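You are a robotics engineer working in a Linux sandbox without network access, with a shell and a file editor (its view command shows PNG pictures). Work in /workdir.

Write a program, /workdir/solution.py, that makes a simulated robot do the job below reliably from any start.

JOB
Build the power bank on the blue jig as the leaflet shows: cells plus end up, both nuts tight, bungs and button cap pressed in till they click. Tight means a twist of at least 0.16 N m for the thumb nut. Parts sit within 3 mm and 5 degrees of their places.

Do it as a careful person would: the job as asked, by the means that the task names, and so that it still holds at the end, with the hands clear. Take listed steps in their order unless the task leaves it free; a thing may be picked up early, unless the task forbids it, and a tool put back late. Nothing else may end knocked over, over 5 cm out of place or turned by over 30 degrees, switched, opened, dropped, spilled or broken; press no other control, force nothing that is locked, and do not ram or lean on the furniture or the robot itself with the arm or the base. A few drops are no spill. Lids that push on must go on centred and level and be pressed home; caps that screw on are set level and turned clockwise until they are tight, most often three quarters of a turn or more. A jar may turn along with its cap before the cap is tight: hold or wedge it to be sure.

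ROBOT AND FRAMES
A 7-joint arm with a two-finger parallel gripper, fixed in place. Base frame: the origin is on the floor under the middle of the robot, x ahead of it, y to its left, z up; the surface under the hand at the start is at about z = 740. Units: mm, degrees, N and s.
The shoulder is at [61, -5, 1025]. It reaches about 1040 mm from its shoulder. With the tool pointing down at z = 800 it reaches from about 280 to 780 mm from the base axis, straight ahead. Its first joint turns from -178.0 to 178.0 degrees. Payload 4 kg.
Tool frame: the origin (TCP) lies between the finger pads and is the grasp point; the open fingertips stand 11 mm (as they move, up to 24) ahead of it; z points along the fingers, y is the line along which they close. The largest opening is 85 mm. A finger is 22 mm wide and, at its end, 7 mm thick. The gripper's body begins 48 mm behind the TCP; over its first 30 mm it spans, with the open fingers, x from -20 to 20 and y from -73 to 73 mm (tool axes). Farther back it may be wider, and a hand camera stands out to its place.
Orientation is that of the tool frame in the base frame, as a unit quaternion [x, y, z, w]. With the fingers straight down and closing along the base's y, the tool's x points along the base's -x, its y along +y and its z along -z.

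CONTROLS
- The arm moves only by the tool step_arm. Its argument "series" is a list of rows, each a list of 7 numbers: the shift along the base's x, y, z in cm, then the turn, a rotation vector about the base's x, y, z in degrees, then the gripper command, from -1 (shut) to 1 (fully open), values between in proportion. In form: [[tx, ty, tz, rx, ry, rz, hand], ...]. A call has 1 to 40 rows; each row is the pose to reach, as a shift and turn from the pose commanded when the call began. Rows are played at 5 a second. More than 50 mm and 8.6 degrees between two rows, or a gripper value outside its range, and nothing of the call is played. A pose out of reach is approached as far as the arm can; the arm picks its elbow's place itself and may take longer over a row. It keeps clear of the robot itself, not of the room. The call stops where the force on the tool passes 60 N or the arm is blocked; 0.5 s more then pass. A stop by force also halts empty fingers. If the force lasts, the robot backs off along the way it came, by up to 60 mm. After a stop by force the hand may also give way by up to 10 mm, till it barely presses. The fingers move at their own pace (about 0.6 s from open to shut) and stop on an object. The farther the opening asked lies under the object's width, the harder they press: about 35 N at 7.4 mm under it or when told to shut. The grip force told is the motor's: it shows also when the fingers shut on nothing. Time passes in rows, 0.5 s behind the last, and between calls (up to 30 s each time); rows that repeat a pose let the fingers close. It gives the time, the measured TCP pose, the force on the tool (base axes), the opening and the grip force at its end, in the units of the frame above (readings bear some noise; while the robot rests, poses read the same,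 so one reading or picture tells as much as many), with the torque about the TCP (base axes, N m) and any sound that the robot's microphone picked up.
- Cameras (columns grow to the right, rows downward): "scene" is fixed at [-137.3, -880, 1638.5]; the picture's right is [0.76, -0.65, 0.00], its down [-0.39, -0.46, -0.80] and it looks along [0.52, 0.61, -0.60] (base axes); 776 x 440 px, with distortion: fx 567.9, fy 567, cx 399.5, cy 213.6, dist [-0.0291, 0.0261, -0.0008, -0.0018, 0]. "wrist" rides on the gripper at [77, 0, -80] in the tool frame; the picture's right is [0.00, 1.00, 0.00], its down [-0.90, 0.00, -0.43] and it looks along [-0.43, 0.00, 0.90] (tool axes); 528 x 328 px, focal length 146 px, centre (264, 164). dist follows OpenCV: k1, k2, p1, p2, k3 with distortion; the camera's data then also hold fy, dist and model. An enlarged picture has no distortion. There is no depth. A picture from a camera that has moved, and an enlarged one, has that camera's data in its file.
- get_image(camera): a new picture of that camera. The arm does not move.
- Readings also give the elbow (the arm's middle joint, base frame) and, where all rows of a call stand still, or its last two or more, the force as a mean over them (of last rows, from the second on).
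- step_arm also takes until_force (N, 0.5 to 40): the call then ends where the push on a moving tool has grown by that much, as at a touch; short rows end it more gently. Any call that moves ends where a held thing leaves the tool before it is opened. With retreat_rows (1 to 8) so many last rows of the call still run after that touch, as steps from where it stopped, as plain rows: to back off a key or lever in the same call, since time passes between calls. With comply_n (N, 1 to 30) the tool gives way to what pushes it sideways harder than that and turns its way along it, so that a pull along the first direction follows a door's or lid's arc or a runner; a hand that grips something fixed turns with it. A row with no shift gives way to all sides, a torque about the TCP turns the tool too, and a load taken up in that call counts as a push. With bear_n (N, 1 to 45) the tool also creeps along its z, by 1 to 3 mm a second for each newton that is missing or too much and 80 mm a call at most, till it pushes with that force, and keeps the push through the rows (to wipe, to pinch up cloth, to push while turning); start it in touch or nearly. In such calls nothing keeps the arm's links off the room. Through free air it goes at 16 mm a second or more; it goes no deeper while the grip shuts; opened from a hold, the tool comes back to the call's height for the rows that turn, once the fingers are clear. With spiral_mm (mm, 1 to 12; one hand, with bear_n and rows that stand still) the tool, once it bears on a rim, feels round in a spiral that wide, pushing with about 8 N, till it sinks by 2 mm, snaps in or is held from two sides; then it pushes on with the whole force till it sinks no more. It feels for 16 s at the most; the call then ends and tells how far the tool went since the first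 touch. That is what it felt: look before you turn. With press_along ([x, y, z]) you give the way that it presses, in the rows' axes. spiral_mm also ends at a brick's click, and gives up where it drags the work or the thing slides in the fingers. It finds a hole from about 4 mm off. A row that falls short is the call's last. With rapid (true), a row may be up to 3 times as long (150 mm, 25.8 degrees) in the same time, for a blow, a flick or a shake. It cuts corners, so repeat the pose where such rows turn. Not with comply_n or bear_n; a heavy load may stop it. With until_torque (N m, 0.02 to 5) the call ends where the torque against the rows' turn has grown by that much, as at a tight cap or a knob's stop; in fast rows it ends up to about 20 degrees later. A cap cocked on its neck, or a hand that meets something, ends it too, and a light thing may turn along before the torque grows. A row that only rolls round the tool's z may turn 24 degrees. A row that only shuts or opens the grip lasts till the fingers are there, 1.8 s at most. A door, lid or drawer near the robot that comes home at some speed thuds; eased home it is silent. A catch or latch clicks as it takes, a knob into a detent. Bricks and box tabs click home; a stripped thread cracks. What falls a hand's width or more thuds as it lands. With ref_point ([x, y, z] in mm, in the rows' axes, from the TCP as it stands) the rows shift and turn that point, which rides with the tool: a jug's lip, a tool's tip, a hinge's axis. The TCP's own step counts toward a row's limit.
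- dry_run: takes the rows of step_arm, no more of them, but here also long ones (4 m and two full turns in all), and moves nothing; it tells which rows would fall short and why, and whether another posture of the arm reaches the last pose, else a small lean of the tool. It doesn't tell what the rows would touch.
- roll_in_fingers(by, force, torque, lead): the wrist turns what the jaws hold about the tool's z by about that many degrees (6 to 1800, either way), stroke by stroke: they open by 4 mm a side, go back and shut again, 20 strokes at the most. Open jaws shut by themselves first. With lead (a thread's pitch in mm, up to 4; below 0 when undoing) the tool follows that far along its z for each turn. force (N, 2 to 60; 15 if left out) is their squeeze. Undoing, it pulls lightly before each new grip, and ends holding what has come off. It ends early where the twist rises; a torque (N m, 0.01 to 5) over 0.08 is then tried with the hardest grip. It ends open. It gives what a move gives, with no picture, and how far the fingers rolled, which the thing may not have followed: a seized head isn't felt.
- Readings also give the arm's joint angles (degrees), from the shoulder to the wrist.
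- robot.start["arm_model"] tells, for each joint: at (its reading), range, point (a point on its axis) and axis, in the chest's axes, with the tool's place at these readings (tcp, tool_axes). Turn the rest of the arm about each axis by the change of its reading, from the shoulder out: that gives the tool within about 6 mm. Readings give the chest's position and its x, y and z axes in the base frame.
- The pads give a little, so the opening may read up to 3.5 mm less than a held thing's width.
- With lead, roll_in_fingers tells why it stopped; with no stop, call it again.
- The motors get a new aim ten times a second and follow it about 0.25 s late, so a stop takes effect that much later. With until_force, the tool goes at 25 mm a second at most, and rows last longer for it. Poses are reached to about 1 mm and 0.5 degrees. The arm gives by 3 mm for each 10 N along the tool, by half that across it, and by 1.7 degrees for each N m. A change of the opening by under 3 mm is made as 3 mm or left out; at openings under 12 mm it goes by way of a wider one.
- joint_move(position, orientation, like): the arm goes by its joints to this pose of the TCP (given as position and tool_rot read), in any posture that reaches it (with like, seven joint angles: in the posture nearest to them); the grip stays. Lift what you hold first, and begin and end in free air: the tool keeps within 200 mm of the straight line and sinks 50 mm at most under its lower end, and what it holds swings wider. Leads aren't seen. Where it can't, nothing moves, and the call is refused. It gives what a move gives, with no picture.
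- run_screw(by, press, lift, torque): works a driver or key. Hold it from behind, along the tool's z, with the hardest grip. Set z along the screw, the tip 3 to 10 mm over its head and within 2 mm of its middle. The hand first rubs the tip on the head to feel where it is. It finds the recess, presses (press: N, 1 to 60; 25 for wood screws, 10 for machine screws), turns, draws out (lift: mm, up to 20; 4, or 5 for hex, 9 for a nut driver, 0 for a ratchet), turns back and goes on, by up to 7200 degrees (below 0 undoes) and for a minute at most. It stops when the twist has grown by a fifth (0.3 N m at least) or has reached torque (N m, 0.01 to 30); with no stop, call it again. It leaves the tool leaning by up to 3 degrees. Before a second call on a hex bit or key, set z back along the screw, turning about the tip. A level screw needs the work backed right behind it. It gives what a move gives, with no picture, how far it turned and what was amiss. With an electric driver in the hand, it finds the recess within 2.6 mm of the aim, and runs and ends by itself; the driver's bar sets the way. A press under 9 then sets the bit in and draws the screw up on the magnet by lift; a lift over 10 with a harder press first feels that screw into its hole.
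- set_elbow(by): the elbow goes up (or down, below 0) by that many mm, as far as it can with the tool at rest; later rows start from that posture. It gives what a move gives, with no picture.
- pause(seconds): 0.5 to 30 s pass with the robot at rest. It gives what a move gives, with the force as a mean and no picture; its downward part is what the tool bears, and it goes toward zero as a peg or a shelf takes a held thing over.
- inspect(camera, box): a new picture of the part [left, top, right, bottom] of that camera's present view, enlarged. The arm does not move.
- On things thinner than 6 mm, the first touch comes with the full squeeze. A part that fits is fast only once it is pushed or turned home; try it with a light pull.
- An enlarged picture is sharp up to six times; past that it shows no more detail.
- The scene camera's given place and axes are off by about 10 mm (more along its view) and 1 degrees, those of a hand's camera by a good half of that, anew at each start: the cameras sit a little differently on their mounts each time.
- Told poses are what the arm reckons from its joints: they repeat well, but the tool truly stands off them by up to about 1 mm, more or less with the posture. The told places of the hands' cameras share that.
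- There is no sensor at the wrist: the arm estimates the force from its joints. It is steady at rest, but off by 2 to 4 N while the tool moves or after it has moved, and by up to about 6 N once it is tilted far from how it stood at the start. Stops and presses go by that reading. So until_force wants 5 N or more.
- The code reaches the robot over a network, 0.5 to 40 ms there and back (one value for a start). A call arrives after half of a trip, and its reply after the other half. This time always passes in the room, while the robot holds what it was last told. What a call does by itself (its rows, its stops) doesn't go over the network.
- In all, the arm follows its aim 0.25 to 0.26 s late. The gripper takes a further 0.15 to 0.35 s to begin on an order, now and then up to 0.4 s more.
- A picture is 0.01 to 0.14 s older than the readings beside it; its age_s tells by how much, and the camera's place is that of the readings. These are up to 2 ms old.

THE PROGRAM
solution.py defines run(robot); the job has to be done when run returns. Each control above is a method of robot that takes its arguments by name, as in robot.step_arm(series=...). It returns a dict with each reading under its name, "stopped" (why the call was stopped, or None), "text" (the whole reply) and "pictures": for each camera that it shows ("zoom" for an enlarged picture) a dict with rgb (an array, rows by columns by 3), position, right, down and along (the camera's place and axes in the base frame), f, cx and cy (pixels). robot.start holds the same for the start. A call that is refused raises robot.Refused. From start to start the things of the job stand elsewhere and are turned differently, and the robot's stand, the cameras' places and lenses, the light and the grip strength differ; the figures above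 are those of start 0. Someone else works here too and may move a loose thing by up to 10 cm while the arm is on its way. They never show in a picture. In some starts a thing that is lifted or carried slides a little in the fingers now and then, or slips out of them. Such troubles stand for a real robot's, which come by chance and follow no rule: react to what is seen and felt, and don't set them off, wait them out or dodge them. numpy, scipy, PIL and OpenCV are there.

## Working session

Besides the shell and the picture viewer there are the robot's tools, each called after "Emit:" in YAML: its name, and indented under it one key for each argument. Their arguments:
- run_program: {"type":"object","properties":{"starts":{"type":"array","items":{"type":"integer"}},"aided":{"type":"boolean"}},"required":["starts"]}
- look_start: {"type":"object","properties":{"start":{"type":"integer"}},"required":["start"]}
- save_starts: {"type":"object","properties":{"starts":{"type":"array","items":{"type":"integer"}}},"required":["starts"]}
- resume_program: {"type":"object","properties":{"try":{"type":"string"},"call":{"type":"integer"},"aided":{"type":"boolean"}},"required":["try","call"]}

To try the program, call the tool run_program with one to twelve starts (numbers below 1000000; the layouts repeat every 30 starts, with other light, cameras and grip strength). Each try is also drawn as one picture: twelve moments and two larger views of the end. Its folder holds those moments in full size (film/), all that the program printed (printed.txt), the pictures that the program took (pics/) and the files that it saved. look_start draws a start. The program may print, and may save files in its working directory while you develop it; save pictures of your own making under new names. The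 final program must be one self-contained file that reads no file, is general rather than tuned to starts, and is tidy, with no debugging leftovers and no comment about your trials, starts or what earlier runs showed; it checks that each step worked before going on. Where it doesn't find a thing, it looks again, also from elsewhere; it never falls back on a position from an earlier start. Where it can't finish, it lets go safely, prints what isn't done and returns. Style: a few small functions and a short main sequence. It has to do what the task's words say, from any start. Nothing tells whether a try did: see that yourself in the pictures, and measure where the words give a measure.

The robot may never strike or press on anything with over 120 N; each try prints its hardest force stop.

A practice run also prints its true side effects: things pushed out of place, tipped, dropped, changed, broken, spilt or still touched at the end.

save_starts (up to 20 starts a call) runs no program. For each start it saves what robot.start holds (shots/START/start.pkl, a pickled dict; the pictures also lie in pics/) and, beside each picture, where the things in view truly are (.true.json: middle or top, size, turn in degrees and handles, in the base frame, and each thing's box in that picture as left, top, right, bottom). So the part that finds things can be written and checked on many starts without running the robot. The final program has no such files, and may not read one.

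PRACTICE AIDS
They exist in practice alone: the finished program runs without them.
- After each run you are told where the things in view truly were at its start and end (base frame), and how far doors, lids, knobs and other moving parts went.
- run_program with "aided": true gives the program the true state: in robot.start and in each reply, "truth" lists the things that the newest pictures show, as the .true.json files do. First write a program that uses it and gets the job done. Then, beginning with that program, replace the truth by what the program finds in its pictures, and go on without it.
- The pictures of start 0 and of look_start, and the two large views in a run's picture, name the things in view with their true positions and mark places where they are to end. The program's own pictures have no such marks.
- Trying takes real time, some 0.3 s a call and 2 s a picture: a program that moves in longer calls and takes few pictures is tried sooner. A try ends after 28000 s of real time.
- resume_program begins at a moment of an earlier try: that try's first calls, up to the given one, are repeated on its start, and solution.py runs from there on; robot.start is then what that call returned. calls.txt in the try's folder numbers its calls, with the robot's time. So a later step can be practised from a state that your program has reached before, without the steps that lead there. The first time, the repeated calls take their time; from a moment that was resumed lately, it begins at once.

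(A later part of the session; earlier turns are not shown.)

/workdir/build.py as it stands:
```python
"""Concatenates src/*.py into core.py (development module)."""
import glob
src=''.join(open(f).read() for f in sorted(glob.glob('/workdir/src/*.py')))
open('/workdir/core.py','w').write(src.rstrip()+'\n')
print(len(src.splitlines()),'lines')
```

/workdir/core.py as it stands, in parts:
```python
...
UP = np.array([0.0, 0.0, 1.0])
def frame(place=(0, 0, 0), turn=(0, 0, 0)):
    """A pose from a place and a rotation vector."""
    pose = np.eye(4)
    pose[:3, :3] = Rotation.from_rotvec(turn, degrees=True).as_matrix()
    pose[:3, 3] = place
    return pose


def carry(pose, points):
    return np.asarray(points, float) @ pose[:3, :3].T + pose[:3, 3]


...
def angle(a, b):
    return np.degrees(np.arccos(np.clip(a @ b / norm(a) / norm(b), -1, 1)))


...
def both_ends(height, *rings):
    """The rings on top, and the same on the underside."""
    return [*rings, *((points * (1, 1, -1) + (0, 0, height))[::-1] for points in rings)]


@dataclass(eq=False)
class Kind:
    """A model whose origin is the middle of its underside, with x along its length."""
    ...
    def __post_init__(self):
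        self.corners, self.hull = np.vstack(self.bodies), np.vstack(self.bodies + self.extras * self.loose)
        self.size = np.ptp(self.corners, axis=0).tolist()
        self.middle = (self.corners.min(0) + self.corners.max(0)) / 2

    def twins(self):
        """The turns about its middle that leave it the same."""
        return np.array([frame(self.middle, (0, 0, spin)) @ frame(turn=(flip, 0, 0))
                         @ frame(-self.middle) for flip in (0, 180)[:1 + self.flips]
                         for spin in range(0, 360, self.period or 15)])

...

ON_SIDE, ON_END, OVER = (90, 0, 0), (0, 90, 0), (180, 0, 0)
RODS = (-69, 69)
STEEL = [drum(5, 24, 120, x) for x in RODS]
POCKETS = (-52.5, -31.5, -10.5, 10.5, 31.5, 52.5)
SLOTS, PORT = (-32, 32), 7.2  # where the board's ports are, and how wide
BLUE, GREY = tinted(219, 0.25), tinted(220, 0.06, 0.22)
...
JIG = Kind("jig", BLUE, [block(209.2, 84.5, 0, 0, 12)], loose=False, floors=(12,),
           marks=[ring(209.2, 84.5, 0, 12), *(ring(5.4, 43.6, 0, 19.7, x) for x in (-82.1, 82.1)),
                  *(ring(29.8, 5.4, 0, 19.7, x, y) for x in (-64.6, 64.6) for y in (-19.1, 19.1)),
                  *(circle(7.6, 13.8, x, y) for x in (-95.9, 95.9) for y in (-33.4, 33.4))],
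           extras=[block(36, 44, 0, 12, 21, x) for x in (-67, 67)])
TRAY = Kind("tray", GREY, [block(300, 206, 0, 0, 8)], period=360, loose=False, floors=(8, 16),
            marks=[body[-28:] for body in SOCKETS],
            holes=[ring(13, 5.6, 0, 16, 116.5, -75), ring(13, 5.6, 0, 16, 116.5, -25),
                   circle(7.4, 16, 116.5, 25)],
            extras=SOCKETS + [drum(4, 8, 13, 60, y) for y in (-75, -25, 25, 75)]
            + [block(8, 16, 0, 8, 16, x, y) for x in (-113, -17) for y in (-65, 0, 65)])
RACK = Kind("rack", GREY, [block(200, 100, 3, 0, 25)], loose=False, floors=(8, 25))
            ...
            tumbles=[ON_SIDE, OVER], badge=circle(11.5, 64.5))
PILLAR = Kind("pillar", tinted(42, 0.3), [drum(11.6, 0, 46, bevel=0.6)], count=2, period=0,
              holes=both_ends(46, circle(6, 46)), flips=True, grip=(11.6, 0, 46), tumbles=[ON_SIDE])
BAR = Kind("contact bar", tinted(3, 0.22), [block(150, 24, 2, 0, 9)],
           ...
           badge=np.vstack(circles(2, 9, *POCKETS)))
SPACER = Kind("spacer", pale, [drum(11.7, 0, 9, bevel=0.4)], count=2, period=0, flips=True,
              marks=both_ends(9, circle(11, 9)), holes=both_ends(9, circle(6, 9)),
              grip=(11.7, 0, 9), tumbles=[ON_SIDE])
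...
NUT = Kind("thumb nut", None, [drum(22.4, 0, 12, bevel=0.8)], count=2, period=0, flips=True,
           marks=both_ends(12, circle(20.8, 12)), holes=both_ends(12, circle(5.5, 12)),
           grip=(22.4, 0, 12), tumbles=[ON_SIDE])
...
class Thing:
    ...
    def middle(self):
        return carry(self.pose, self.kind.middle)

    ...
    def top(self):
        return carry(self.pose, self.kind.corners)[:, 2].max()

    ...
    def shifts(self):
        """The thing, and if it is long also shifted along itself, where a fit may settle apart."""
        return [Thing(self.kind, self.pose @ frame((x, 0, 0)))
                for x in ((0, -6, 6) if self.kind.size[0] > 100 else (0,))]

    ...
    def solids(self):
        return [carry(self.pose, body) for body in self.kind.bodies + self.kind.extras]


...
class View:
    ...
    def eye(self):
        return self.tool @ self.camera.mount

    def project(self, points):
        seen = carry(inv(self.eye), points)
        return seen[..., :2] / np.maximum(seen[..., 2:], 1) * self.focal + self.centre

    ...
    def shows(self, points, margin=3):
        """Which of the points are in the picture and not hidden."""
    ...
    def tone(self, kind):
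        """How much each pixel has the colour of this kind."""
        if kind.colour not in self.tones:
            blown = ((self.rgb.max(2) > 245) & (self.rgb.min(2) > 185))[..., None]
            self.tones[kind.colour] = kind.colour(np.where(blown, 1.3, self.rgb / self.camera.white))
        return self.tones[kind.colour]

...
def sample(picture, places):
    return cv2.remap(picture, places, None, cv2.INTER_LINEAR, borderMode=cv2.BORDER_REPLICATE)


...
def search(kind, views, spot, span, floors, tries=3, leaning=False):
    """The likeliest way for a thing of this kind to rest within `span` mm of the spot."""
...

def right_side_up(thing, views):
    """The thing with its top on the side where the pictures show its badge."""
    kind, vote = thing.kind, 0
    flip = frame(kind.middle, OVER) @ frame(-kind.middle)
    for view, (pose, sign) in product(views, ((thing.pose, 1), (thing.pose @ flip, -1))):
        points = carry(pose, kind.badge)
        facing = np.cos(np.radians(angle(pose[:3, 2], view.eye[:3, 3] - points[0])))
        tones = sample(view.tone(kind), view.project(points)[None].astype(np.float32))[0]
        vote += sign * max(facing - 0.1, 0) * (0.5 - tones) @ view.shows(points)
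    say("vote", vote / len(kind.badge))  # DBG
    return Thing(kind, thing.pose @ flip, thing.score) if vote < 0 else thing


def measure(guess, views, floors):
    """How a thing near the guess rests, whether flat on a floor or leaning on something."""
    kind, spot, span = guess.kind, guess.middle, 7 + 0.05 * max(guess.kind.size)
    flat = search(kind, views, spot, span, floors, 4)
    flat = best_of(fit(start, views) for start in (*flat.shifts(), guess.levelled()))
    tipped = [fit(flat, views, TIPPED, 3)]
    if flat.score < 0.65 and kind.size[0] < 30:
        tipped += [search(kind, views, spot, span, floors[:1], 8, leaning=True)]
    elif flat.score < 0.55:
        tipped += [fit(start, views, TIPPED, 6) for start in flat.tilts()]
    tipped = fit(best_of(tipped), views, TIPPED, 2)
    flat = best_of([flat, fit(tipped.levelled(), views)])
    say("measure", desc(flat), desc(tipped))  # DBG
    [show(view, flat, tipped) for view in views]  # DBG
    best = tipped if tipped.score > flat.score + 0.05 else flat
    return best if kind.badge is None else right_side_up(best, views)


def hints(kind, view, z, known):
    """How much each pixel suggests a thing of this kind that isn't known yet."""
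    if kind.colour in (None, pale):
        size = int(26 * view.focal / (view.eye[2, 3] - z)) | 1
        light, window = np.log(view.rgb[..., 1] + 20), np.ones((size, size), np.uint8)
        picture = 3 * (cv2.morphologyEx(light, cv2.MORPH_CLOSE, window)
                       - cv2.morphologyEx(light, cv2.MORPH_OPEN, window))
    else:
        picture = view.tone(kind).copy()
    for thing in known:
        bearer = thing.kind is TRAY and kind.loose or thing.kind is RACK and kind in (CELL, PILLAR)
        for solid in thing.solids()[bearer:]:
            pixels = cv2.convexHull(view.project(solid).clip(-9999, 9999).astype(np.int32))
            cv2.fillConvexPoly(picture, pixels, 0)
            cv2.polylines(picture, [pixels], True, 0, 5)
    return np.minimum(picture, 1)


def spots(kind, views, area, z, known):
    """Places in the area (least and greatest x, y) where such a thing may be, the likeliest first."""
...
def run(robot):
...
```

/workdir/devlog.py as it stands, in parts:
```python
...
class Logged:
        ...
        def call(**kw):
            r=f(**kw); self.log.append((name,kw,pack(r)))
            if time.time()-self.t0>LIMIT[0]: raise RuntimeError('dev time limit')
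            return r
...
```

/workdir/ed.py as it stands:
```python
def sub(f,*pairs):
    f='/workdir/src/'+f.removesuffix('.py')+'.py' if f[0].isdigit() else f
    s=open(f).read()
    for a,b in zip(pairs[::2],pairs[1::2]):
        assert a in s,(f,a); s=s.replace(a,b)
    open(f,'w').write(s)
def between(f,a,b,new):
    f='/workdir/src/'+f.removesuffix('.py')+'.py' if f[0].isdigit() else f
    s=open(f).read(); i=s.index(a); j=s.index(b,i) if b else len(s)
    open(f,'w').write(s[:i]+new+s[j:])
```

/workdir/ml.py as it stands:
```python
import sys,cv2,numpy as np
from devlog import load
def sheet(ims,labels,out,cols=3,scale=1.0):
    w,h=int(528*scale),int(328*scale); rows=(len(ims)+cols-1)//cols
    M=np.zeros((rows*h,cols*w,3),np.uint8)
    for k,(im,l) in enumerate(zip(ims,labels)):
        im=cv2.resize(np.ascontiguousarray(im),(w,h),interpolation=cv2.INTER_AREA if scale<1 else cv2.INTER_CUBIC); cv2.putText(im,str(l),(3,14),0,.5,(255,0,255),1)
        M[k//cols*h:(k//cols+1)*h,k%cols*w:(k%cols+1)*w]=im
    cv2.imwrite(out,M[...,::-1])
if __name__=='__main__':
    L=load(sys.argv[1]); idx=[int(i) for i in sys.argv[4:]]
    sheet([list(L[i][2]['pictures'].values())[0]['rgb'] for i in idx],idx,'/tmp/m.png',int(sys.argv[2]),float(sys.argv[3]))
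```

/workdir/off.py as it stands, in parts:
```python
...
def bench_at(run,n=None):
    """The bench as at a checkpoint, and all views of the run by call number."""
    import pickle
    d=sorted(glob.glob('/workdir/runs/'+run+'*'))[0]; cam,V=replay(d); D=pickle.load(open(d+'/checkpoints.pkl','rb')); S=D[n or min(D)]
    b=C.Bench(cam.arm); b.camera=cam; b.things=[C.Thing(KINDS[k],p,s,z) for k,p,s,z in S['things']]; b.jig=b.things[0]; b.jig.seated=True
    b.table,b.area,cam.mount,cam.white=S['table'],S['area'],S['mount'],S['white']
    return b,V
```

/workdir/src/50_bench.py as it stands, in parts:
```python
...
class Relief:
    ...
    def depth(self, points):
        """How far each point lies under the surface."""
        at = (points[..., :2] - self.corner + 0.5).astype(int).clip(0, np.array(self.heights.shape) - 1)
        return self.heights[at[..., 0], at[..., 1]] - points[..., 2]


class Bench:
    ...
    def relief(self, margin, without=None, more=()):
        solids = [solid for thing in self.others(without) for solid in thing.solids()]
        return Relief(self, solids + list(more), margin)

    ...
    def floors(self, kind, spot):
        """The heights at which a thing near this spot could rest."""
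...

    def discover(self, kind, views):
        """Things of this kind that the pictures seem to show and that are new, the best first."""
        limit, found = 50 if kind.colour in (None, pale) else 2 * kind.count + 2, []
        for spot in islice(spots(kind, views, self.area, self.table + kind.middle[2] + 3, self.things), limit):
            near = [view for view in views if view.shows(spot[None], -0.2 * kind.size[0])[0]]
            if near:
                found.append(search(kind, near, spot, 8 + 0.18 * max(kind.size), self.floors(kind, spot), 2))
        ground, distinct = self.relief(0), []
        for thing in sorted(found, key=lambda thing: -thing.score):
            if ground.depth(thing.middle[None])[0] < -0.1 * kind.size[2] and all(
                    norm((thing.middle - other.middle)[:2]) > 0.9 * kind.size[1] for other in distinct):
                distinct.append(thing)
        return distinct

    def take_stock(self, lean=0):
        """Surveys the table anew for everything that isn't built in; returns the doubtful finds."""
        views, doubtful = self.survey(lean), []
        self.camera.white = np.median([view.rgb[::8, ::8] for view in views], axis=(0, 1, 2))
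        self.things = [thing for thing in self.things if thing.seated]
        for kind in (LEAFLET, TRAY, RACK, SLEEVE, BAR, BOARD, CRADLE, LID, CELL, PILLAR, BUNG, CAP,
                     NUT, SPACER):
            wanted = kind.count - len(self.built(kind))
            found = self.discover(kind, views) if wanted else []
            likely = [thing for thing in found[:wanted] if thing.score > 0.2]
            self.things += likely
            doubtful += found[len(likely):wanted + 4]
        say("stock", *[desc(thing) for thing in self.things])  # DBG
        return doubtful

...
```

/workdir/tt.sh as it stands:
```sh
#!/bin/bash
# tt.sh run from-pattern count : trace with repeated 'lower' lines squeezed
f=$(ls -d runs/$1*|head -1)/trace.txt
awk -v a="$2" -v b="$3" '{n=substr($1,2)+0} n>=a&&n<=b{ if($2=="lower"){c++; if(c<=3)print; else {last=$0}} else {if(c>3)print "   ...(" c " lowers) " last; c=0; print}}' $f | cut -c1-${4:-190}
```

```bash
cd /workdir && for s in 41 45 47 32; do grep -m1 -B2 'no way' runs/024_start$s/trace.txt | cut -c1-150; done; echo; grep -h -B1 -A2 'vote' runs/024_start3[145]/trace.txt runs/024_start40/trace.txt | grep -A2 'measure board' | grep -v vote | cut -c1-150; grep -A22 -m1 INJECT <(sed -n '/===== bung/,$p' runs/024_start31/trace.txt) | cut -c1-130
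```

```text
[277] around pillar(544.5,338.1,746.1 y62.6 t90.0 s0.51)
[283] measure pillar(545.0,338.4,745.8 y62.2 t90.2 s0.74) pillar(545.0,338.4,745.8 y62.2 t90.2 s0.74)
[283] TROUBLE there is no way to get at the pillar
[624] TROUBLE injected: the held thing left the tool
[630] measure spacer(547.6,84.1,780.6 y89.4 t89.9 s0.54) spacer(547.5,84.1,780.7 y90.4 t87.6 s0.55)
[630] TROUBLE there is no way to get at the spacer
[830] TROUBLE stopped in row 14: the held thing left the tool
[836] measure nut(552.5,77.6,853.1 y174.8 t90.0 s0.37) nut(535.2,70.4,750.7 y89.9 t87.1 s0.44)
[836] TROUBLE there is no way to get at the thumb nut
[1258] measure nut(660.7,-133.2,758.2 y-177.2 t90.3 s0.25) nut(660.6,-133.0,758.2 y-176.4 t91.8 s0.25)
[1264] measure nut(581.2,11.7,751.0 y90.7 t90.0 s0.35) nut(582.2,11.7,751.3 y91.0 t82.0 s0.41)
[1264] TROUBLE there is no way to get at the thumb nut

[432] measure board(524.5,-152.5,756.1 y91.3 t179.3 s0.53) board(524.7,-152.6,756.1 y91.4 t176.2 s0.53)
[432] plan 0.44 24 [11, 11] drop 0 tool z [-0.01, -0.0, -1.0] [0.0, -0.0, -1.0] held [0.0, -0.0, 21.08]
--
[447] measure board(531.6,-94.6,740.7 y0.0 t0.0 s0.29) board(531.6,-94.6,740.7 y0.0 t0.0 s0.29)
[453] around board(544.6,-56.3,752.8 y1.5 t0.1 s0.39)
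[459] measure board(545.0,-56.2,750.8 y1.5 t180.0 s0.42) board(544.9,-56.3,750.9 y1.5 t167.0 s0.61)
[459] plan 6.47 7.2 [11, 11] drop 0 tool z [-0.0, 0.23, -0.97] [0.0, -0.0, -1.0] held [32.0, -0.0, 31.55]
--
[479] measure board(346.7,426.7,740.3 y55.7 t0.1 s0.69) board(346.7,426.8,740.4 y55.8 t1.6 s0.66)
[479] plan 4.4 7.2 [11, 11] drop 0 tool z [0.0, -0.0, -1.0] [0.0, -0.0, -1.0] held [32.0, -0.0, 27.05]
--
[486] measure board(588.1,-169.1,756.5 y89.8 t179.5 s0.59) board(588.1,-169.2,756.6 y89.8 t177.5 s0.59)
[486] plan 0.44 24 [11, 11] drop 0 tool z [-0.01, -0.0, -1.0] [-0.0, -0.0, -1.0] held [0.0, -0.0, 21.08]
--
[501] measure board(586.8,-148.8,755.8 y100.5 t179.3 s0.56) board(586.9,-148.9,755.9 y100.5 t177.4 s0.55)
[501] plan 0.43 24 [11, 11] drop 0 tool z [-0.01, 0.0, -1.0] [-0.0, -0.0, -1.0] held [0.0, -0.0, 21.08]
--
[358] measure board(592.5,-207.1,755.6 y90.8 t179.4 s0.55) board(592.5,-207.2,755.7 y90.8 t178.1 s0.56)
[358] plan 0.45 24 [11, 11] drop 0 tool z [-0.01, -0.0, -1.0] [-0.0, -0.0, -1.0] held [0.0, -0.0, 21.08]
--
[373] measure board(595.3,-154.3,752.5 y123.8 t179.4 s0.33) board(594.2,-154.7,757.6 y122.8 t174.1 s0.51)
[373] plan 0.81 24 [11, 11] drop 0 tool z [0.1, -0.01, -0.99] [-0.0, -0.0, -1.0] held [0.0, -0.0, 22.08]
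--
[729] measure board(588.3,-69.9,756.3 y91.1 t0.4 s0.58) board(588.3,-70.0,756.5 y91.1 t3.0 s0.57)
[729] plan 0.43 24 [11, 11] drop 0 tool z [-0.01, -0.0, -1.0] [-0.0, 0.0, -1.0] held [0.0, -0.0, 21.08]
--
[744] measure board(588.3,-49.9,756.0 y106.2 t179.3 s0.60) board(588.3,-49.9,756.1 y106.1 t177.7 s0.60)
[744] plan 0.41 24 [11, 11] drop 0 tool z [-0.01, -0.01, -1.0] [-0.0, 0.0, -1.0] held [0.0, -0.0, 21.08]
[702] INJECT [693.1, -341.7, 874.6] 10.1
[703] TROUBLE injected: the held thing left the tool
[710] measure bung(697.1,-354.6,749.0 y-135.0 t180.0 s0.08) bung(697.6,-352.2,749.0 y-139.0 t142.3 s0.08)
[716] around bung(763.8,-324.9,749.3 y-13.0 t90.0 s0.64)
[722] measure bung(763.8,-325.0,749.8 y-145.0 t89.9 s0.77) bung(763.8,-325.0,749.8 y170.4 t90.1 s0.77)
[724] lower [0] end [0.65, -0.75, 0.18] False [2.9, -0.6, -1.0] [-0.06, 0.3, 0.12] 0.0
[732] measure bung(725.2,-317.5,749.6 y125.8 t90.1 s0.77) bung(725.2,-317.5,749.6 y150.1 t90.1 s0.77)
[734] lower [0] end [0.02, -0.32, -0.46] False [3.4, -0.8, 0.1] [0.11, 0.44, 0.29] 0.0
[742] measure bung(686.1,-310.7,749.3 y-115.6 t89.7 s0.76) bung(686.1,-310.7,749.3 y-155.2 t89.5 s0.76)
[744] lower [0] end [0.12, 0.02, 0.09] False [0.7, -1.0, -0.2] [0.07, -0.09, 0.28] 0.0
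[752] measure bung(711.9,-336.1,749.5 y167.1 t90.0 s0.76) bung(711.9,-336.1,749.6 y172.9 t89.8 s0.75)
[759] measure bung(695.6,-383.0,746.2 y102.8 t90.0 s0.75) bung(695.6,-383.0,746.2 y102.8 t89.9 s0.75)
[759] plan 2.23 19.0 [11, 11] drop 0 tool z [0.33, 0.08, -0.94] [-0.24, -0.25, -0.94] held [10.58, 0.0, 19.1]
[762] hover bung(695.4,-382.7,746.2 y102.5 t90.0 s0.75) [-0.24, 0.36, -0.04]
[764] lower [0] end [-0.1, -0.24, 0.08] False [3.0, 0.7, -1.3] [-0.17, 0.32, 0.2] 29.9
[765] grip 18.7 26.3 [2.9, 0.7, -1.1]
[770] held 0.78 shift [-0.31, 0.0, 0.5] turn [0.01, 0.11, -0.01] 18.7
[770] held 0.77 shift [-0.27, 0.01, 0.45] turn [0.0, 0.34, -0.0] 18.7
[772] lower [1, -6] end [0.56, 0.4, -0.11] True [-0.2, -0.7, 0.8] [0.37, -0.3, 0.26] 18.7
[781] measure bung(711.8,-336.0,749.6 y-101.0 t89.9 s0.77) bung(711.8,-336.0,749.6 y-104.4 t89.7 s0.77)
[783] lower [0] end [0.04, 0.14, 0.18] False [2.6, 0.1, -0.5] [-0.1, 0.12, 0.21] 0.0
[791] measure bung(674.4,-335.8,745.8 y-1.9 t90.2 s0.29) bung(674.6,-337.7,745.5 y-29.2 t59.1 s0.35)
[797] around bung(671.1,-335.8,749.5 y-23.2 t90.0 s0.65)
```

```bash
cd /workdir && sed -n '/===== bung 32/,$p' runs/024_start47/trace.txt | grep -E 'TROUBLE|measure|INJECT|plan|around' | cut -c1-120 | tail -32; echo; grep -B22 -m1 'not get tight' runs/024_start35/trace.txt | cut -c1-330
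```

```text
[1112] measure bung(342.0,-67.2,748.1 y117.6 t179.9 s0.77) bung(342.0,-67.2,748.1 y117.7 t179.6 s0.77)
[1123] measure bung(344.7,-32.0,748.0 y93.2 t179.9 s0.77) bung(344.7,-32.0,748.0 y93.2 t179.8 s0.77)
[1134] measure bung(334.6,1.4,747.7 y105.2 t179.7 s0.79) bung(334.6,1.4,747.7 y105.2 t179.7 s0.78)
[1145] measure bung(336.0,37.1,747.5 y89.6 t179.6 s0.79) bung(336.0,37.1,747.5 y89.6 t179.6 s0.79)
[1156] measure bung(336.0,72.6,747.7 y89.6 t179.7 s0.80) bung(336.0,72.6,747.7 y89.6 t179.6 s0.80)
[1167] measure bung(336.7,108.6,748.0 y89.8 t179.8 s0.79) bung(336.7,108.6,748.0 y89.8 t179.5 s0.79)
[1178] measure bung(336.6,144.6,747.7 y89.7 t179.9 s0.80) bung(336.7,144.6,747.7 y89.8 t179.8 s0.80)
[1189] measure bung(336.9,180.3,747.8 y89.8 t179.8 s0.81) bung(336.9,180.3,747.8 y89.9 t179.7 s0.80)
[1189] plan 7.64 19.0 [11, 11] drop 4.8 tool z [-0.87, 0.0, -0.5] [-0.41, 0.28, -0.87] held [2.06, 0.0, 17.99]
[1198] INJECT [353.8, 185.9, 913.3] 10.0
[1199] TROUBLE injected: the held thing left the tool
[1206] measure bung(335.9,182.0,747.7 y88.5 t179.8 s0.81) bung(335.9,182.1,747.7 y88.5 t179.3 s0.81)
[1206] plan 9.61 19.0 [11, 11] drop 4.8 tool z [-0.87, 0.02, -0.5] [-0.41, 0.28, -0.87] held [2.06, 0.0, 17.99]
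[1229] measure bung(316.7,370.6,745.9 y-124.1 t90.2 s0.80) bung(316.7,370.6,745.9 y-124.1 t90.7 s0.80)
[1229] plan 6.53 19.0 [11, 11] drop 0 tool z [0.64, -0.43, -0.64] [0.38, -0.52, -0.77] held [-2.28, -0.0, 32.75]
[1238] TROUBLE stopped in row 18: the held thing left the tool
[1244] measure bung(331.4,344.7,748.3 y18.8 t180.0 s0.08) bung(332.1,344.9,748.3 y20.5 t178.3 s0.08)
[1291] measure bung(309.3,594.4,748.0 y5.5 t179.9 s0.78) bung(309.3,594.4,748.0 y5.5 t179.9 s0.78)
[1291] plan 5.37 19.0 [11, 11] drop 4.8 tool z [-0.08, 0.86, -0.5] [-0.41, 0.28, -0.87] held [2.06, 0.0, 17.99]
[1304] TROUBLE stopped in row 13: the held thing left the tool
[1311] measure bung(318.4,360.6,751.2 y-162.9 t180.0 s0.08) bung(318.3,361.1,751.2 y-160.6 t147.1 s0.07)
[1317] around bung(457.5,242.5,746.3 y170.1 t89.9 s0.44)
[1324] measure bung(457.2,242.2,746.3 y167.6 t90.0 s0.34) bung(457.3,242.7,745.6 y167.5 t59.1 s0.80)
[1339] measure bung(451.4,278.2,746.0 y154.3 t90.1 s0.80) bung(451.4,278.2,746.0 y154.3 t90.3 s0.80)
[1339] plan 0.83 19.0 [11, 11] drop 0 tool z [-0.0, -0.0, -1.0] [-0.0, 0.0, -1.0] held [-7.0, 0.0, 21.49]
[1360] measure bung(422.5,267.2,745.9 y36.8 t89.9 s0.81) bung(422.5,267.2,745.9 y36.8 t89.9 s0.81)
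[1360] plan 6.52 19.0 [11, 11] drop 0 tool z [0.46, -0.61, -0.64] [0.38, -0.52, -0.77] held [-2.28, -0.0, 32.75]

[559] astray [-24.5, 83.6, -57.8, 127.2, 2.6, -4.3, 100.5] [15.74, 59.27, 0.0, 128.4, 80.05, -61.04, 8.73] [-0.93, 0.25, -0.07]
[564] held 0.63 shift [-0.5, 0.13, 0.84] turn [0.0, -0.09, 0.0] 22.0
[564] held 0.74 shift [-1.77, 0.05, 2.31] turn [-0.0, -3.9, -0.0] 22.0
[566] lower [1.23, -6.0] end [-0.19, 0.47, 0.01] True [0.4, -0.3, 0.8] [0.01, 0.04, 0.37] 22.0
[570] astray [77.2, 54.1, 85.4, 115.8, -63.3, 71.3, 88.2] [27.62, 25.77, 0.0, 114.06, -3.92, 35.79, 30.42] [0.36, -0.72, -0.26]
[580] measure nut(317.9,368.3,745.6 y-3.9 t0.3 s0.68) nut(317.9,368.3,745.6 y-4.2 t0.4 s0.68)
[580] plan 1.43 22.4 [11, 11] drop 0 tool z [-0.0, -0.0, -1.0] [-0.0, -0.0, -1.0] held [0.0, -0.0, 25.36]
[582] hover nut(318.0,368.7,745.4 y-4.0 t0.2 s0.68) [0.05, 0.42, -0.12]
[584] lower [0] end [-0.17, -0.11, -0.0] False [0.6, 0.7, 0.2] [-0.03, 0.07, 0.15] 33.2
[585] grip 22.8 37.1 [0.5, 0.6, 0.1]
[589] held 0.76 shift [0.0, -0.02, -0.07] turn [0.0, 0.1, -0.0] 22.8
[589] held 0.77 shift [-0.29, 0.02, 0.25] turn [0.01, 1.27, 0.0] 22.8
[589] guide rod(545.5,74.2,861.0 y0.0 t0.0 s0.50) [-0.24, 0.98, 0.0]
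[591] lower [11, 0] end [-0.16, 0.52, 0.29] False [0.4, 0.6, 1.9] [-0.15, -0.03, 0.16] 22.8
[592] roll [0.54, -0.58, -0.91]  | fingers rolled: 930.0 | strokes: 6
[593] roll [-0.56, 0.52, -0.31]  | fingers rolled: 900.0 | strokes: 6
[594] roll [-0.56, -0.18, 0.19]  | fingers rolled: 900.0 | strokes: 6
[595] roll [-0.86, 0.02, 1.69]  | fingers rolled: 900.0 | strokes: 6
[596] roll [-0.46, -0.88, 2.99]  | fingers rolled: 900.0 | strokes: 6
[597] roll [-0.36, 0.12, 5.89]  | fingers rolled: 900.0 | strokes: 6
[598] roll [0.34, -0.78, 8.39]  | fingers rolled: 720.0 | strokes: 5
[599] roll [0.64, 0.42, 10.89]  | fingers rolled: 0.0 | strokes: 0 | stopped: the grip shut on nothing
[600] TROUBLE the nut did not get tight
```

```bash
cd /workdir && rm -f /tmp/m.png; grep -B16 -m1 'not get tight' runs/024_start32/trace.txt | grep -v held| cut -c1-130; for s in 31 34 40 42 47 35 32; do echo == $s; sed -n '/===== thumb nut/,/===== button/p' runs/024_start$s/trace.txt | grep -E 'measure|TROUBLE|lower \[11' | cut -c1-62 | head -12; done
```

```text
[1059] hover nut(522.4,203.7,757.8 y-13.3 t1.0 s0.57) [-0.08, -0.65, -0.02]
[1061] lower [0] end [-0.29, -0.02, 0.2] False [1.8, -0.2, 0.2] [-0.02, 0.33, -0.1] 33.2
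[1062] grip 22.0 34.1 [1.6, -0.3, 0.2]
[1065] guide rod(546.4,174.7,861.5 y0.0 t0.0 s0.42) [0.03, -0.08, -0.0]
[1067] lower [11, 0] end [-0.39, -0.33, 0.15] False [0.4, 1.1, -0.9] [-0.27, 0.21, -0.15] 22.0
[1068] roll [3.81, 0.47, 0.05]  | fingers rolled: 920.0 | strokes: 6
[1069] roll [4.31, 0.07, -0.05]  | fingers rolled: 900.0 | strokes: 6
[1070] roll [5.31, 1.57, 0.05]  | fingers rolled: 900.0 | strokes: 6
[1071] roll [5.01, 1.57, -0.15]  | fingers rolled: 890.0 | strokes: 6
[1072] roll [5.01, 0.97, -1.35]  | fingers rolled: 910.0 | strokes: 6
[1073] roll [5.41, 0.57, -1.55]  | fingers rolled: 890.0 | strokes: 6
[1074] roll [4.91, 0.47, -1.15]  | fingers rolled: 900.0 | strokes: 6
[1075] roll [4.91, 0.47, -0.65]  | fingers rolled: 900.0 | strokes: 6
[1076] TROUBLE the nut did not get tight
== 31
[545] measure nut(429.2,-267.2,754.0 y0.1 t0.3 s0.64) nut(429.
[555] lower [11, 0] end [-0.25, 0.19, 4.51] True [-0.6, -0.9, 
[568] measure nut(685.4,-20.4,746.2 y115.9 t0.2 s0.60) nut(685
[577] TROUBLE injected: the held thing left the tool
[583] measure nut(630.9,54.5,751.0 y54.2 t89.9 s0.15) nut(630.
[595] measure nut(639.9,50.6,746.2 y0.1 t0.6 s0.62) nut(639.8,
[605] lower [11, 0] end [0.34, 0.05, 5.26] True [-0.2, -0.8, 0
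== 34
[579] measure nut(664.1,-48.3,745.8 y-15.0 t0.3 s0.67) nut(664
[589] lower [11, 0] end [0.09, 0.01, 4.82] True [-1.4, 1.8, 0.
[603] measure nut(752.5,-177.0,746.0 y-1.4 t0.2 s0.70) nut(752
[612] TROUBLE injected: the held thing left the tool
[618] measure nut(581.9,65.3,745.4 y-90.8 t90.1 s0.28) nut(582
[630] measure nut(615.3,30.8,746.1 y7.3 t1.0 s0.67) nut(615.2,
[640] lower [11, 0] end [0.02, 0.04, 10.22] True [-0.6, 0.8, 0
== 40
[880] measure nut(672.9,166.5,745.5 y-30.8 t0.1 s0.63) nut(672
[889] TROUBLE injected: the held thing left the tool
[895] measure nut(674.2,166.7,746.0 y178.6 t0.0 s0.63) nut(674
[905] lower [11, 0] end [-0.0, 0.0, 4.87] True [-2.0, 1.1, 1.5
[919] measure nut(829.8,-121.2,745.6 y1.8 t0.4 s0.64) nut(829.
[944] measure nut(316.1,-370.1,746.1 y-9.9 t0.3 s0.69) nut(316
[955] lower [11, 0] end [0.45, 0.09, 10.59] True [-2.6, -0.3, 
== 42
[676] measure nut(415.0,84.7,746.7 y6.9 t0.3 s0.69) nut(415.2,
[685] TROUBLE injected: the held thing left the tool
[691] measure nut(441.1,80.3,752.3 y174.2 t90.0 s0.13) nut(440
[704] measure nut(420.6,86.2,746.7 y6.9 t0.1 s0.69) nut(420.6,
[714] lower [11, 0] end [0.09, -0.24, 5.21] True [0.7, 1.1, -0
[727] measure nut(662.2,-280.7,754.4 y0.2 t1.1 s0.67) nut(662.
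[738] lower [11, 0] end [-0.33, -0.06, 4.6] True [0.5, 0.4, -0
== 47
[777] measure nut(724.9,-206.2,746.1 y2.9 t0.7 s0.68) nut(724.
[787] lower [11, 0] end [-0.02, 0.38, 3.84] True [0.1, -0.6, -
[801] measure nut(779.4,-339.7,746.1 y0.7 t0.3 s0.66) nut(779.
[822] measure nut(421.4,266.8,745.9 y-8.5 t0.1 s0.68) nut(421.
[830] TROUBLE stopped in row 14: the held thing left the tool
[836] measure nut(552.5,77.6,853.1 y174.8 t90.0 s0.37) nut(535
[836] TROUBLE there is no way to get at the thumb nut
[842] measure nut(535.2,70.4,750.7 y89.9 t90.0 s0.29) nut(530.
[855] measure nut(591.6,-169.8,757.1 y-178.4 t90.0 s0.28) nut(
[861] measure nut(552.4,-107.0,763.8 y-179.9 t89.7 s0.22) nut(
[867] measure nut(644.7,-109.3,751.4 y99.3 t90.6 s0.31) nut(64
[905] measure nut(563.8,-398.9,769.8 y90.0 t89.7 s0.33) nut(56
== 35
[478] measure nut(634.9,-62.6,745.2 y-8.2 t0.3 s0.67) nut(634.
[488] lower [11, 0] end [-0.12, 0.28, 4.96] True [0.5, 0.9, 0.
[502] measure nut(699.1,-317.5,753.0 y4.8 t0.8 s0.70) nut(699.
[511] TROUBLE injected: the held thing left the tool
[517] measure nut(643.7,-74.7,745.1 y96.7 t90.0 s0.13) nut(644
[529] measure nut(658.2,-93.7,750.6 y100.8 t89.8 s0.63) nut(65
[550] measure nut(369.6,-304.8,751.2 y135.4 t89.8 s0.68) nut(3
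[580] measure nut(317.9,368.3,745.6 y-3.9 t0.3 s0.68) nut(317.
[591] lower [11, 0] end [-0.16, 0.52, 0.29] False [0.4, 0.6, 1
[600] TROUBLE the nut did not get tight
[606] measure nut(537.2,74.2,870.9 y170.2 t89.9 s0.42) nut(537
[609] TROUBLE the thumb nut has moved
== 32
[900] measure nut(439.9,-17.1,745.7 y8.8 t1.1 s0.66) nut(439.9
[910] lower [11, 0] end [-0.23, -0.04, 4.72] True [-0.1, 0.6, 
[924] measure nut(706.2,-298.3,766.9 y168.0 t90.1 s0.18) nut(7
[937] measure nut(531.0,-269.5,749.2 y101.5 t89.9 s0.27) nut(5
[943] measure nut(595.8,-136.7,757.9 y-176.7 t90.4 s0.26) nut(
[950] measure nut(644.3,-385.9,751.4 y-3.0 t90.0 s0.23) nut(64
[988] measure nut(526.1,-269.7,768.4 y90.5 t90.9 s0.26) nut(52
[994] measure nut(578.6,-266.1,751.8 y92.8 t90.1 s0.28) nut(57
[1000] measure nut(714.6,-282.5,749.8 y132.9 t90.0 s0.33) nut(
[1024] measure nut(291.4,386.1,746.1 y-0.0 t0.2 s0.65) nut(291
[1032] TROUBLE stopped in row 17: the held thing left the tool
[1038] measure nut(554.6,166.1,850.7 y36.0 t90.0 s0.29) nut(53
```

```bash
cd /workdir && rm -f /tmp/m.png; cat > crop.py <<'E'
"""crop.py px cols run:call[:k] ... : enlarged raw crops of the 3 views before a call"""
import sys; sys.path.insert(0,'/workdir')
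from off import *
px,cols=int(sys.argv[1]),int(sys.argv[2]); ims=[];nm=[]; cache={}
for a in sys.argv[3:]:
    run,n,*k=a.split(':'); n=int(n)
    if run not in cache: cache={run:bench_at(run)}
    b,V=cache[run]
    for j in [j for j in sorted(V) if j<=n][-int(k[0] if k else 3):]:
        ims.append(cv2.resize(cv2.getRectSubPix(V[j].raw,(px,px*328//528),(264.,164.)),(528,328),interpolation=cv2.INTER_CUBIC)); nm.append(f'{run[-2:]}:{j}')
sheet(ims,nm,'/tmp/m.png',cols,min(1,2.4/cols))
E
python crop.py 260 4 024_start35:478 024_start35:582:1 024_start35:580 024_start35:480:1 024_start35:529 024_start35:550:1 024_start32:1057 024_start32:1059:1
```

```text
(no output)
```

View /tmp/m.png

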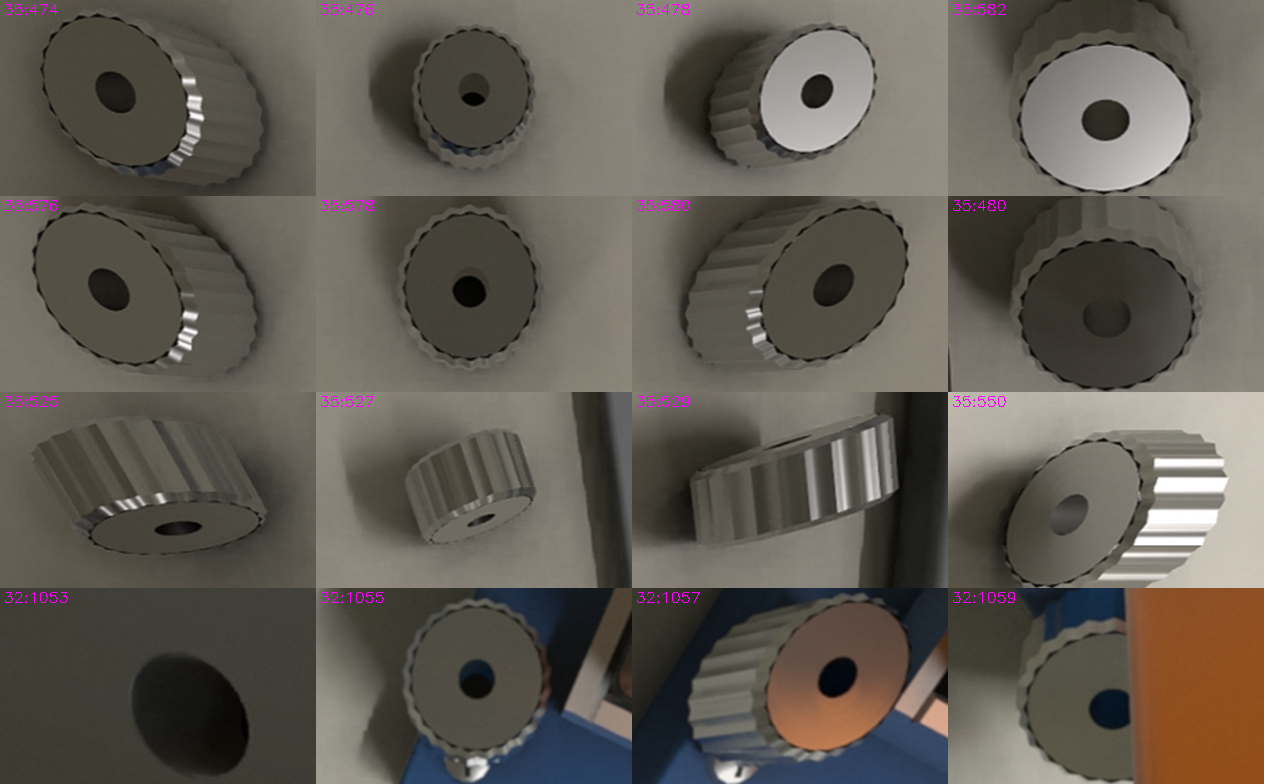

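```bash
cd /workdir && grep '^\[1057\] plan' runs/024_start32/trace.txt; n=$(grep -m1 'did not go in' runs/024_start32/trace.txt | cut -d] -f1 | tr -d '['); ./tt.sh 024_start32 $((n-85)) $((n+3)) 150;  n=$(grep -m1 'did not go in' runs/024_start34/trace.txt | cut -d] -f1 | tr -d '['); ./tt.sh 024_start34 $((n-85)) $((n+3)) 150; for d in runs/02[24]_*; do sed -n '/===== sleeve/,/===== lid/p' $d/trace.txt | grep -B2 confirm | grep lower | awk -v d=$d '{print d,$0}' | grep -E ', 2\.[0-9]*\] (True|False)' | cut -c1-150; done
```

```text
[1057] plan 3.77 22.4 [11, 11] drop 0 tool z [-0.0, 0.02, -1.0] [0.0, 0.0, -1.0] held [6.0, -0.0, 25.36]
[466] lower [-3] end [-0.3, -0.1, 11.06] True [0.0, 1.5, 0.4] [-0.08, 0.3, 0.01] 11.2
[468] lower [11.06, -3.0] end [0.57, 0.44, 10.86] True [1.2, 0.3, 0.8] [-0.05, 0.38, 0.04] 11.2
[469] lower [-3] end [0.2, -0.1, 10.76] True [0.7, 0.0, 0.9] [-0.01, 0.31, -0.05] 11.2
   ...(52 lowers) [543] lower [8.86, -3.0] end [-0.69, -1.58, 9.16] True [-1.4, 0.5, 1.6] [0.11, 0.36, 0.01] 11.2
[546] held 0.2 shift [0.08, 0.43, 0.06] turn [-0.02, -0.0, -0.0] 11.2
[546] held 0.63 shift [-0.04, 0.06, 9.08] turn [-0.09, 0.57, -0.0] 11.2
[548] lower [1, -6] end [0.14, -0.14, 0.05] True [0.0, 0.5, -0.3] [-0.06, 0.15, 0.05] 11.2
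[551] TROUBLE the part did not go in
[131] lower [-3] end [1.1, 0.3, 9.69] True [1.6, 1.2, -0.2] [-0.01, -0.09, -0.1] 18.0
[133] lower [9.69, -3.0] end [-0.97, 0.25, 9.59] True [2.0, 0.3, 0.4] [-0.13, -0.25, 0.13] 18.0
[134] lower [-3] end [0.5, 0.3, 9.39] True [2.7, 1.0, 0.8] [0.01, -0.22, -0.03] 18.0
   ...(52 lowers) [208] lower [7.09, -3.0] end [-0.74, -0.48, 7.39] True [-2.6, -1.3, 1.2] [-0.27, 0.06, -0.03] 18.0
[211] held 0.17 shift [0.12, -0.22, -0.05] turn [0.02, 0.03, -0.0] 18.0
[211] held 0.54 shift [0.67, -0.23, 6.83] turn [0.03, -1.91, -0.0] 18.0
[213] lower [1, -6] end [0.11, -0.04, 0.18] True [-0.6, 0.3, 1.2] [-0.19, -0.02, 0.1] 18.0
[216] TROUBLE the part did not go in
runs/024_start31 [514] lower [110, -3] end [-0.22, 0.68, 2.76] True [1.5, 0.3, -1.3] [-0.24, 0.06, -0.03] 32.0
runs/024_start32 [831] lower [-3] end [0.2, 0.1, 2.99] False [-0.9, 0.0, 8.1] [-0.11, 0.49, -0.02] 31.9
```

```bash
cd /workdir && ./tt.sh 024_start32 440 466 170 | tail -9; ./tt.sh 024_start34 108 131 170 | tail -9;  ./tt.sh 024_start31 500 520 170 | tail -9; ./tt.sh 024_start32 815 836 170 | tail -10
```

```text
[442] lower [0] end [-0.25, 0.01, 0.26] False [0.5, 0.0, -0.1] [0.04, 0.05, 0.12] 22.9
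[443] grip 11.2 36.8 [0.6, 0.1, 0.0]
[446] astray [41.6, 43.4, 68.0, 89.8, -41.6, 74.9, -58.2] [3.87, 30.14, 0.0, 88.25, -0.0, 61.62, -93.76] [0.93, 0.29, 2.99]
[451] held 0.24 shift [-0.26, -0.03, -0.46] turn [-0.0, 0.04, -0.0] 11.2
[451] held 0.33 shift [0.32, -0.14, 7.26] turn [0.01, 5.81, -0.0] 11.2
[451] guide rod(547.3,36.0,861.5 y0.0 t0.0 s0.32) [0.61, -0.81, -0.01]
[453] lower [96, -3] end [-0.55, 0.08, 11.36] True [0.0, -1.0, 0.4] [0.14, 0.04, 0.07] 11.2
[454] lower [-3] end [0.3, 0.1, 11.26] True [-0.8, -1.0, 0.7] [0.25, 0.0, 0.02] 11.2
[456] lower [11.26, -3.0] end [-0.17, -0.22, 11.46] True [-1.7, 0.4, -0.5] [0.24, 0.04, 0.03] 11.2
[109] hover cell(449.5,279.8,772.0 y4.1 t0.2 s0.59) [0.0, 0.35, -0.05]
[111] lower [0] end [0.31, 0.45, -0.04] False [-0.9, 0.8, 1.3] [-0.16, -0.11, 0.2] 29.7
[112] grip 18.0 31.9 [-0.6, 0.6, 0.9]
[116] held 0.23 shift [0.15, 0.37, 0.04] turn [-0.01, 0.0, -0.0] 18.0
[116] held 0.42 shift [0.0, 0.26, 6.32] turn [-0.03, 2.96, 0.0] 18.0
[116] guide cradle(546.7,55.5,763.8 y89.9 t0.0 s0.40) [0.22, 0.2, -0.0]
[118] lower [19, -3] end [0.1, -0.01, 10.49] True [-0.9, 0.6, 0.2] [0.18, -0.08, 0.04] 18.0
[119] lower [-3] end [1.1, 0.0, 10.19] True [-0.8, 0.7, 0.3] [-0.01, -0.05, 0.05] 18.0
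[121] lower [10.19, -3.0] end [-0.32, -0.01, 10.29] True [-0.4, -0.2, 1.3] [0.01, -0.28, 0.0] 18.0
[508] lower [0] end [-0.18, -0.34, -0.57] False [0.8, -0.1, 0.9] [-0.19, -0.08, 0.18] 43.6
[509] grip 32.0 32.7 [1.0, -0.5, -0.7]
[512] held 0.57 shift [-0.09, 0.15, 0.25] turn [0.01, -0.02, 0.01] 32.0
[512] held 0.56 shift [-0.27, 0.09, 0.72] turn [0.01, 0.11, 0.01] 32.0
[512] guide rod(546.9,124.7,861.8 y0.0 t0.0 s0.69) [0.04, 0.44, 0.0]
[514] lower [110, -3] end [-0.22, 0.68, 2.76] True [1.5, 0.3, -1.3] [-0.24, 0.06, -0.03] 32.0
[517] confirm sleeve(546.5,55.3,806.4 y89.7 t0.0 s0.55) [-0.31, 0.0, -0.86]
[517] checkpoint 517
[517] ===== lid 0
[815] lower [3.59, -3.0] end [-0.2, 0.26, 3.19] True [-0.3, -0.3, 0.5] [-0.03, 0.14, -0.09] 31.9
[816] lower [-3] end [0.4, -0.4, 3.19] False [-2.0, -0.4, 9.0] [0.11, 0.08, -0.08] 31.9
[818] lower [3.19, -3.0] end [0.25, -1.89, 3.29] True [0.5, -0.7, -0.4] [0.12, 0.23, -0.06] 31.9
   ...(12 lowers) [831] lower [-3] end [0.2, 0.1, 2.99] False [-0.9, 0.0, 8.1] [-0.11, 0.49, -0.02] 31.9
[834] confirm sleeve(546.4,105.8,805.8 y90.2 t0.0 s0.57) [-0.15, -0.0, -1.23]
[834] checkpoint 834
[834] ===== lid 0
```

```bash
cd /workdir && cp -r src old/src_024 && python - <<'E'
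from ed import *
# ---- kinds
sub('25_kinds','''count=2, period=0, flips=True,
           marks=both_ends(12,''','''count=2, period=0,
           marks=both_ends(12,''',
'''for x in ((0, -6, 6) if self.kind.size[0] > 100 else (0,))]''','''for x in ((0, -6, 6, -21, 21, -42, 42) if self.kind.size[0] > 100 else (0,))]''',
'''        self.middle = (self.corners.min(0) + self.corners.max(0)) / 2
''','''        self.middle = (self.corners.min(0) + self.corners.max(0)) / 2
        self.flip = frame(self.middle, OVER) @ frame(-self.middle)
''',
'''        return np.array([frame(self.middle, (0, 0, spin)) @ frame(turn=(flip, 0, 0))
                         @ frame(-self.middle) for flip in (0, 180)[:1 + self.flips]
                         for spin in range(0, 360, self.period or 15)])''','''        return np.array([frame(turn=UP * spin) @ flip for flip in (np.eye(4), self.flip)[:1 + self.flips]
                         for spin in range(0, 360, self.period or 15)])''',
'''ON_SIDE, ON_END, OVER = (90, 0, 0), (0, 90, 0), (180, 0, 0)
''','','''@dataclass(eq=False)
class Kind:''','''ON_SIDE, ON_END, OVER = (90, 0, 0), (0, 90, 0), (180, 0, 0)


@dataclass(eq=False)
class Kind:''')
# ---- find
between('40_find','def right_side_up','def measure','''def upside_down(thing, views):
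    """Whether the pictures show the thing's badge on its underside rather than on its top."""
    kind, vote = thing.kind, 0
    for view, (pose, sign) in product(views, ((thing.pose, 1), (thing.pose @ kind.flip, -1))):
        points = carry(pose, kind.badge)
        facing = np.cos(np.radians(angle(pose[:3, 2], view.eye[:3, 3] - points[0])))
        tones = sample(view.tone(kind), view.project(points)[None].astype(np.float32))[0]
        vote += sign * max(facing - 0.1, 0) * (0.5 - tones) @ view.shows(points)
    say("vote", vote / len(kind.badge))  # DBG
    return vote < 0


''')
sub('40_find','''    return best if kind.badge is None else right_side_up(best, views)
''','''    if (kind.badge is not None and upside_down(best, views)
            or kind is NUT and best.pose[:3, 2] @ guess.pose[:3, 2] < -0.5):
        best.pose = best.pose @ kind.flip
    return best
''','''    """How a thing near the guess rests, whether flat on a floor or leaning on something."""''','''    """How a thing near the guess rests, whether flat on a floor or leaning on something.
    The ends of a nut look alike, so it keeps those of the guess."""''')
between('40_find','    for thing in known:\n        bearer','    return np.minimum(picture, 1)','''    for solid in known:
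        pixels = cv2.convexHull(view.project(solid).clip(-9999, 9999).astype(np.int32))
        cv2.fillConvexPoly(picture, pixels, 0)
        cv2.polylines(picture, [pixels], True, 0, 5)
''')
sub('40_find','''suggests a thing of this kind that isn't known yet."""''','''suggests a thing of this kind, outside of the known solids."""''')
# ---- bench
between('50_bench','    def discover(','    def take_stock(','''    def buried(self, thing, guess=None):
        """Whether a find lies within something else, so that it can't be real."""
        return self.relief(0, guess).depth(thing.middle) > -0.1 * min(thing.kind.size)

    def discover(self, kind, views, on_things=False):
        """Things of this kind that the pictures seem to show and that are new, the best first;
        if asked, also those that lie on things among which they are hard to make out."""
        plain, known = kind.colour in (None, pale), []
        for thing in self.things:
            if thing.kind.colour is kind.colour or not (on_things or thing.kind in (JIG, TRAY, RACK)):
                known += thing.solids()
            elif plain and not on_things:
                known += thing.solids()[thing.kind is TRAY:]
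        limit, found, distinct = (50 if plain else 2 * kind.count + 2) * (1 + on_things), [], []
        for spot in islice(spots(kind, views, self.area, self.table + kind.middle[2] + 3, known), limit):
            near = [view for view in views if view.shows(spot[None], -0.2 * kind.size[0])[0]]
            if near:
                found.append(search(kind, near, spot, 8 + 0.18 * max(kind.size), self.floors(kind, spot), 2))
        for thing in sorted(found, key=lambda thing: -thing.score):
            if all(norm((thing.middle - other.middle)[:2]) > 0.9 * kind.size[1] for other in distinct
                   ) and not self.buried(thing):
                distinct.append(thing)
        return distinct

''')
E
python build.py; grep -n "def leads" -A28 src/50_bench.py >/dev/null
```

```text
1551 lines
```

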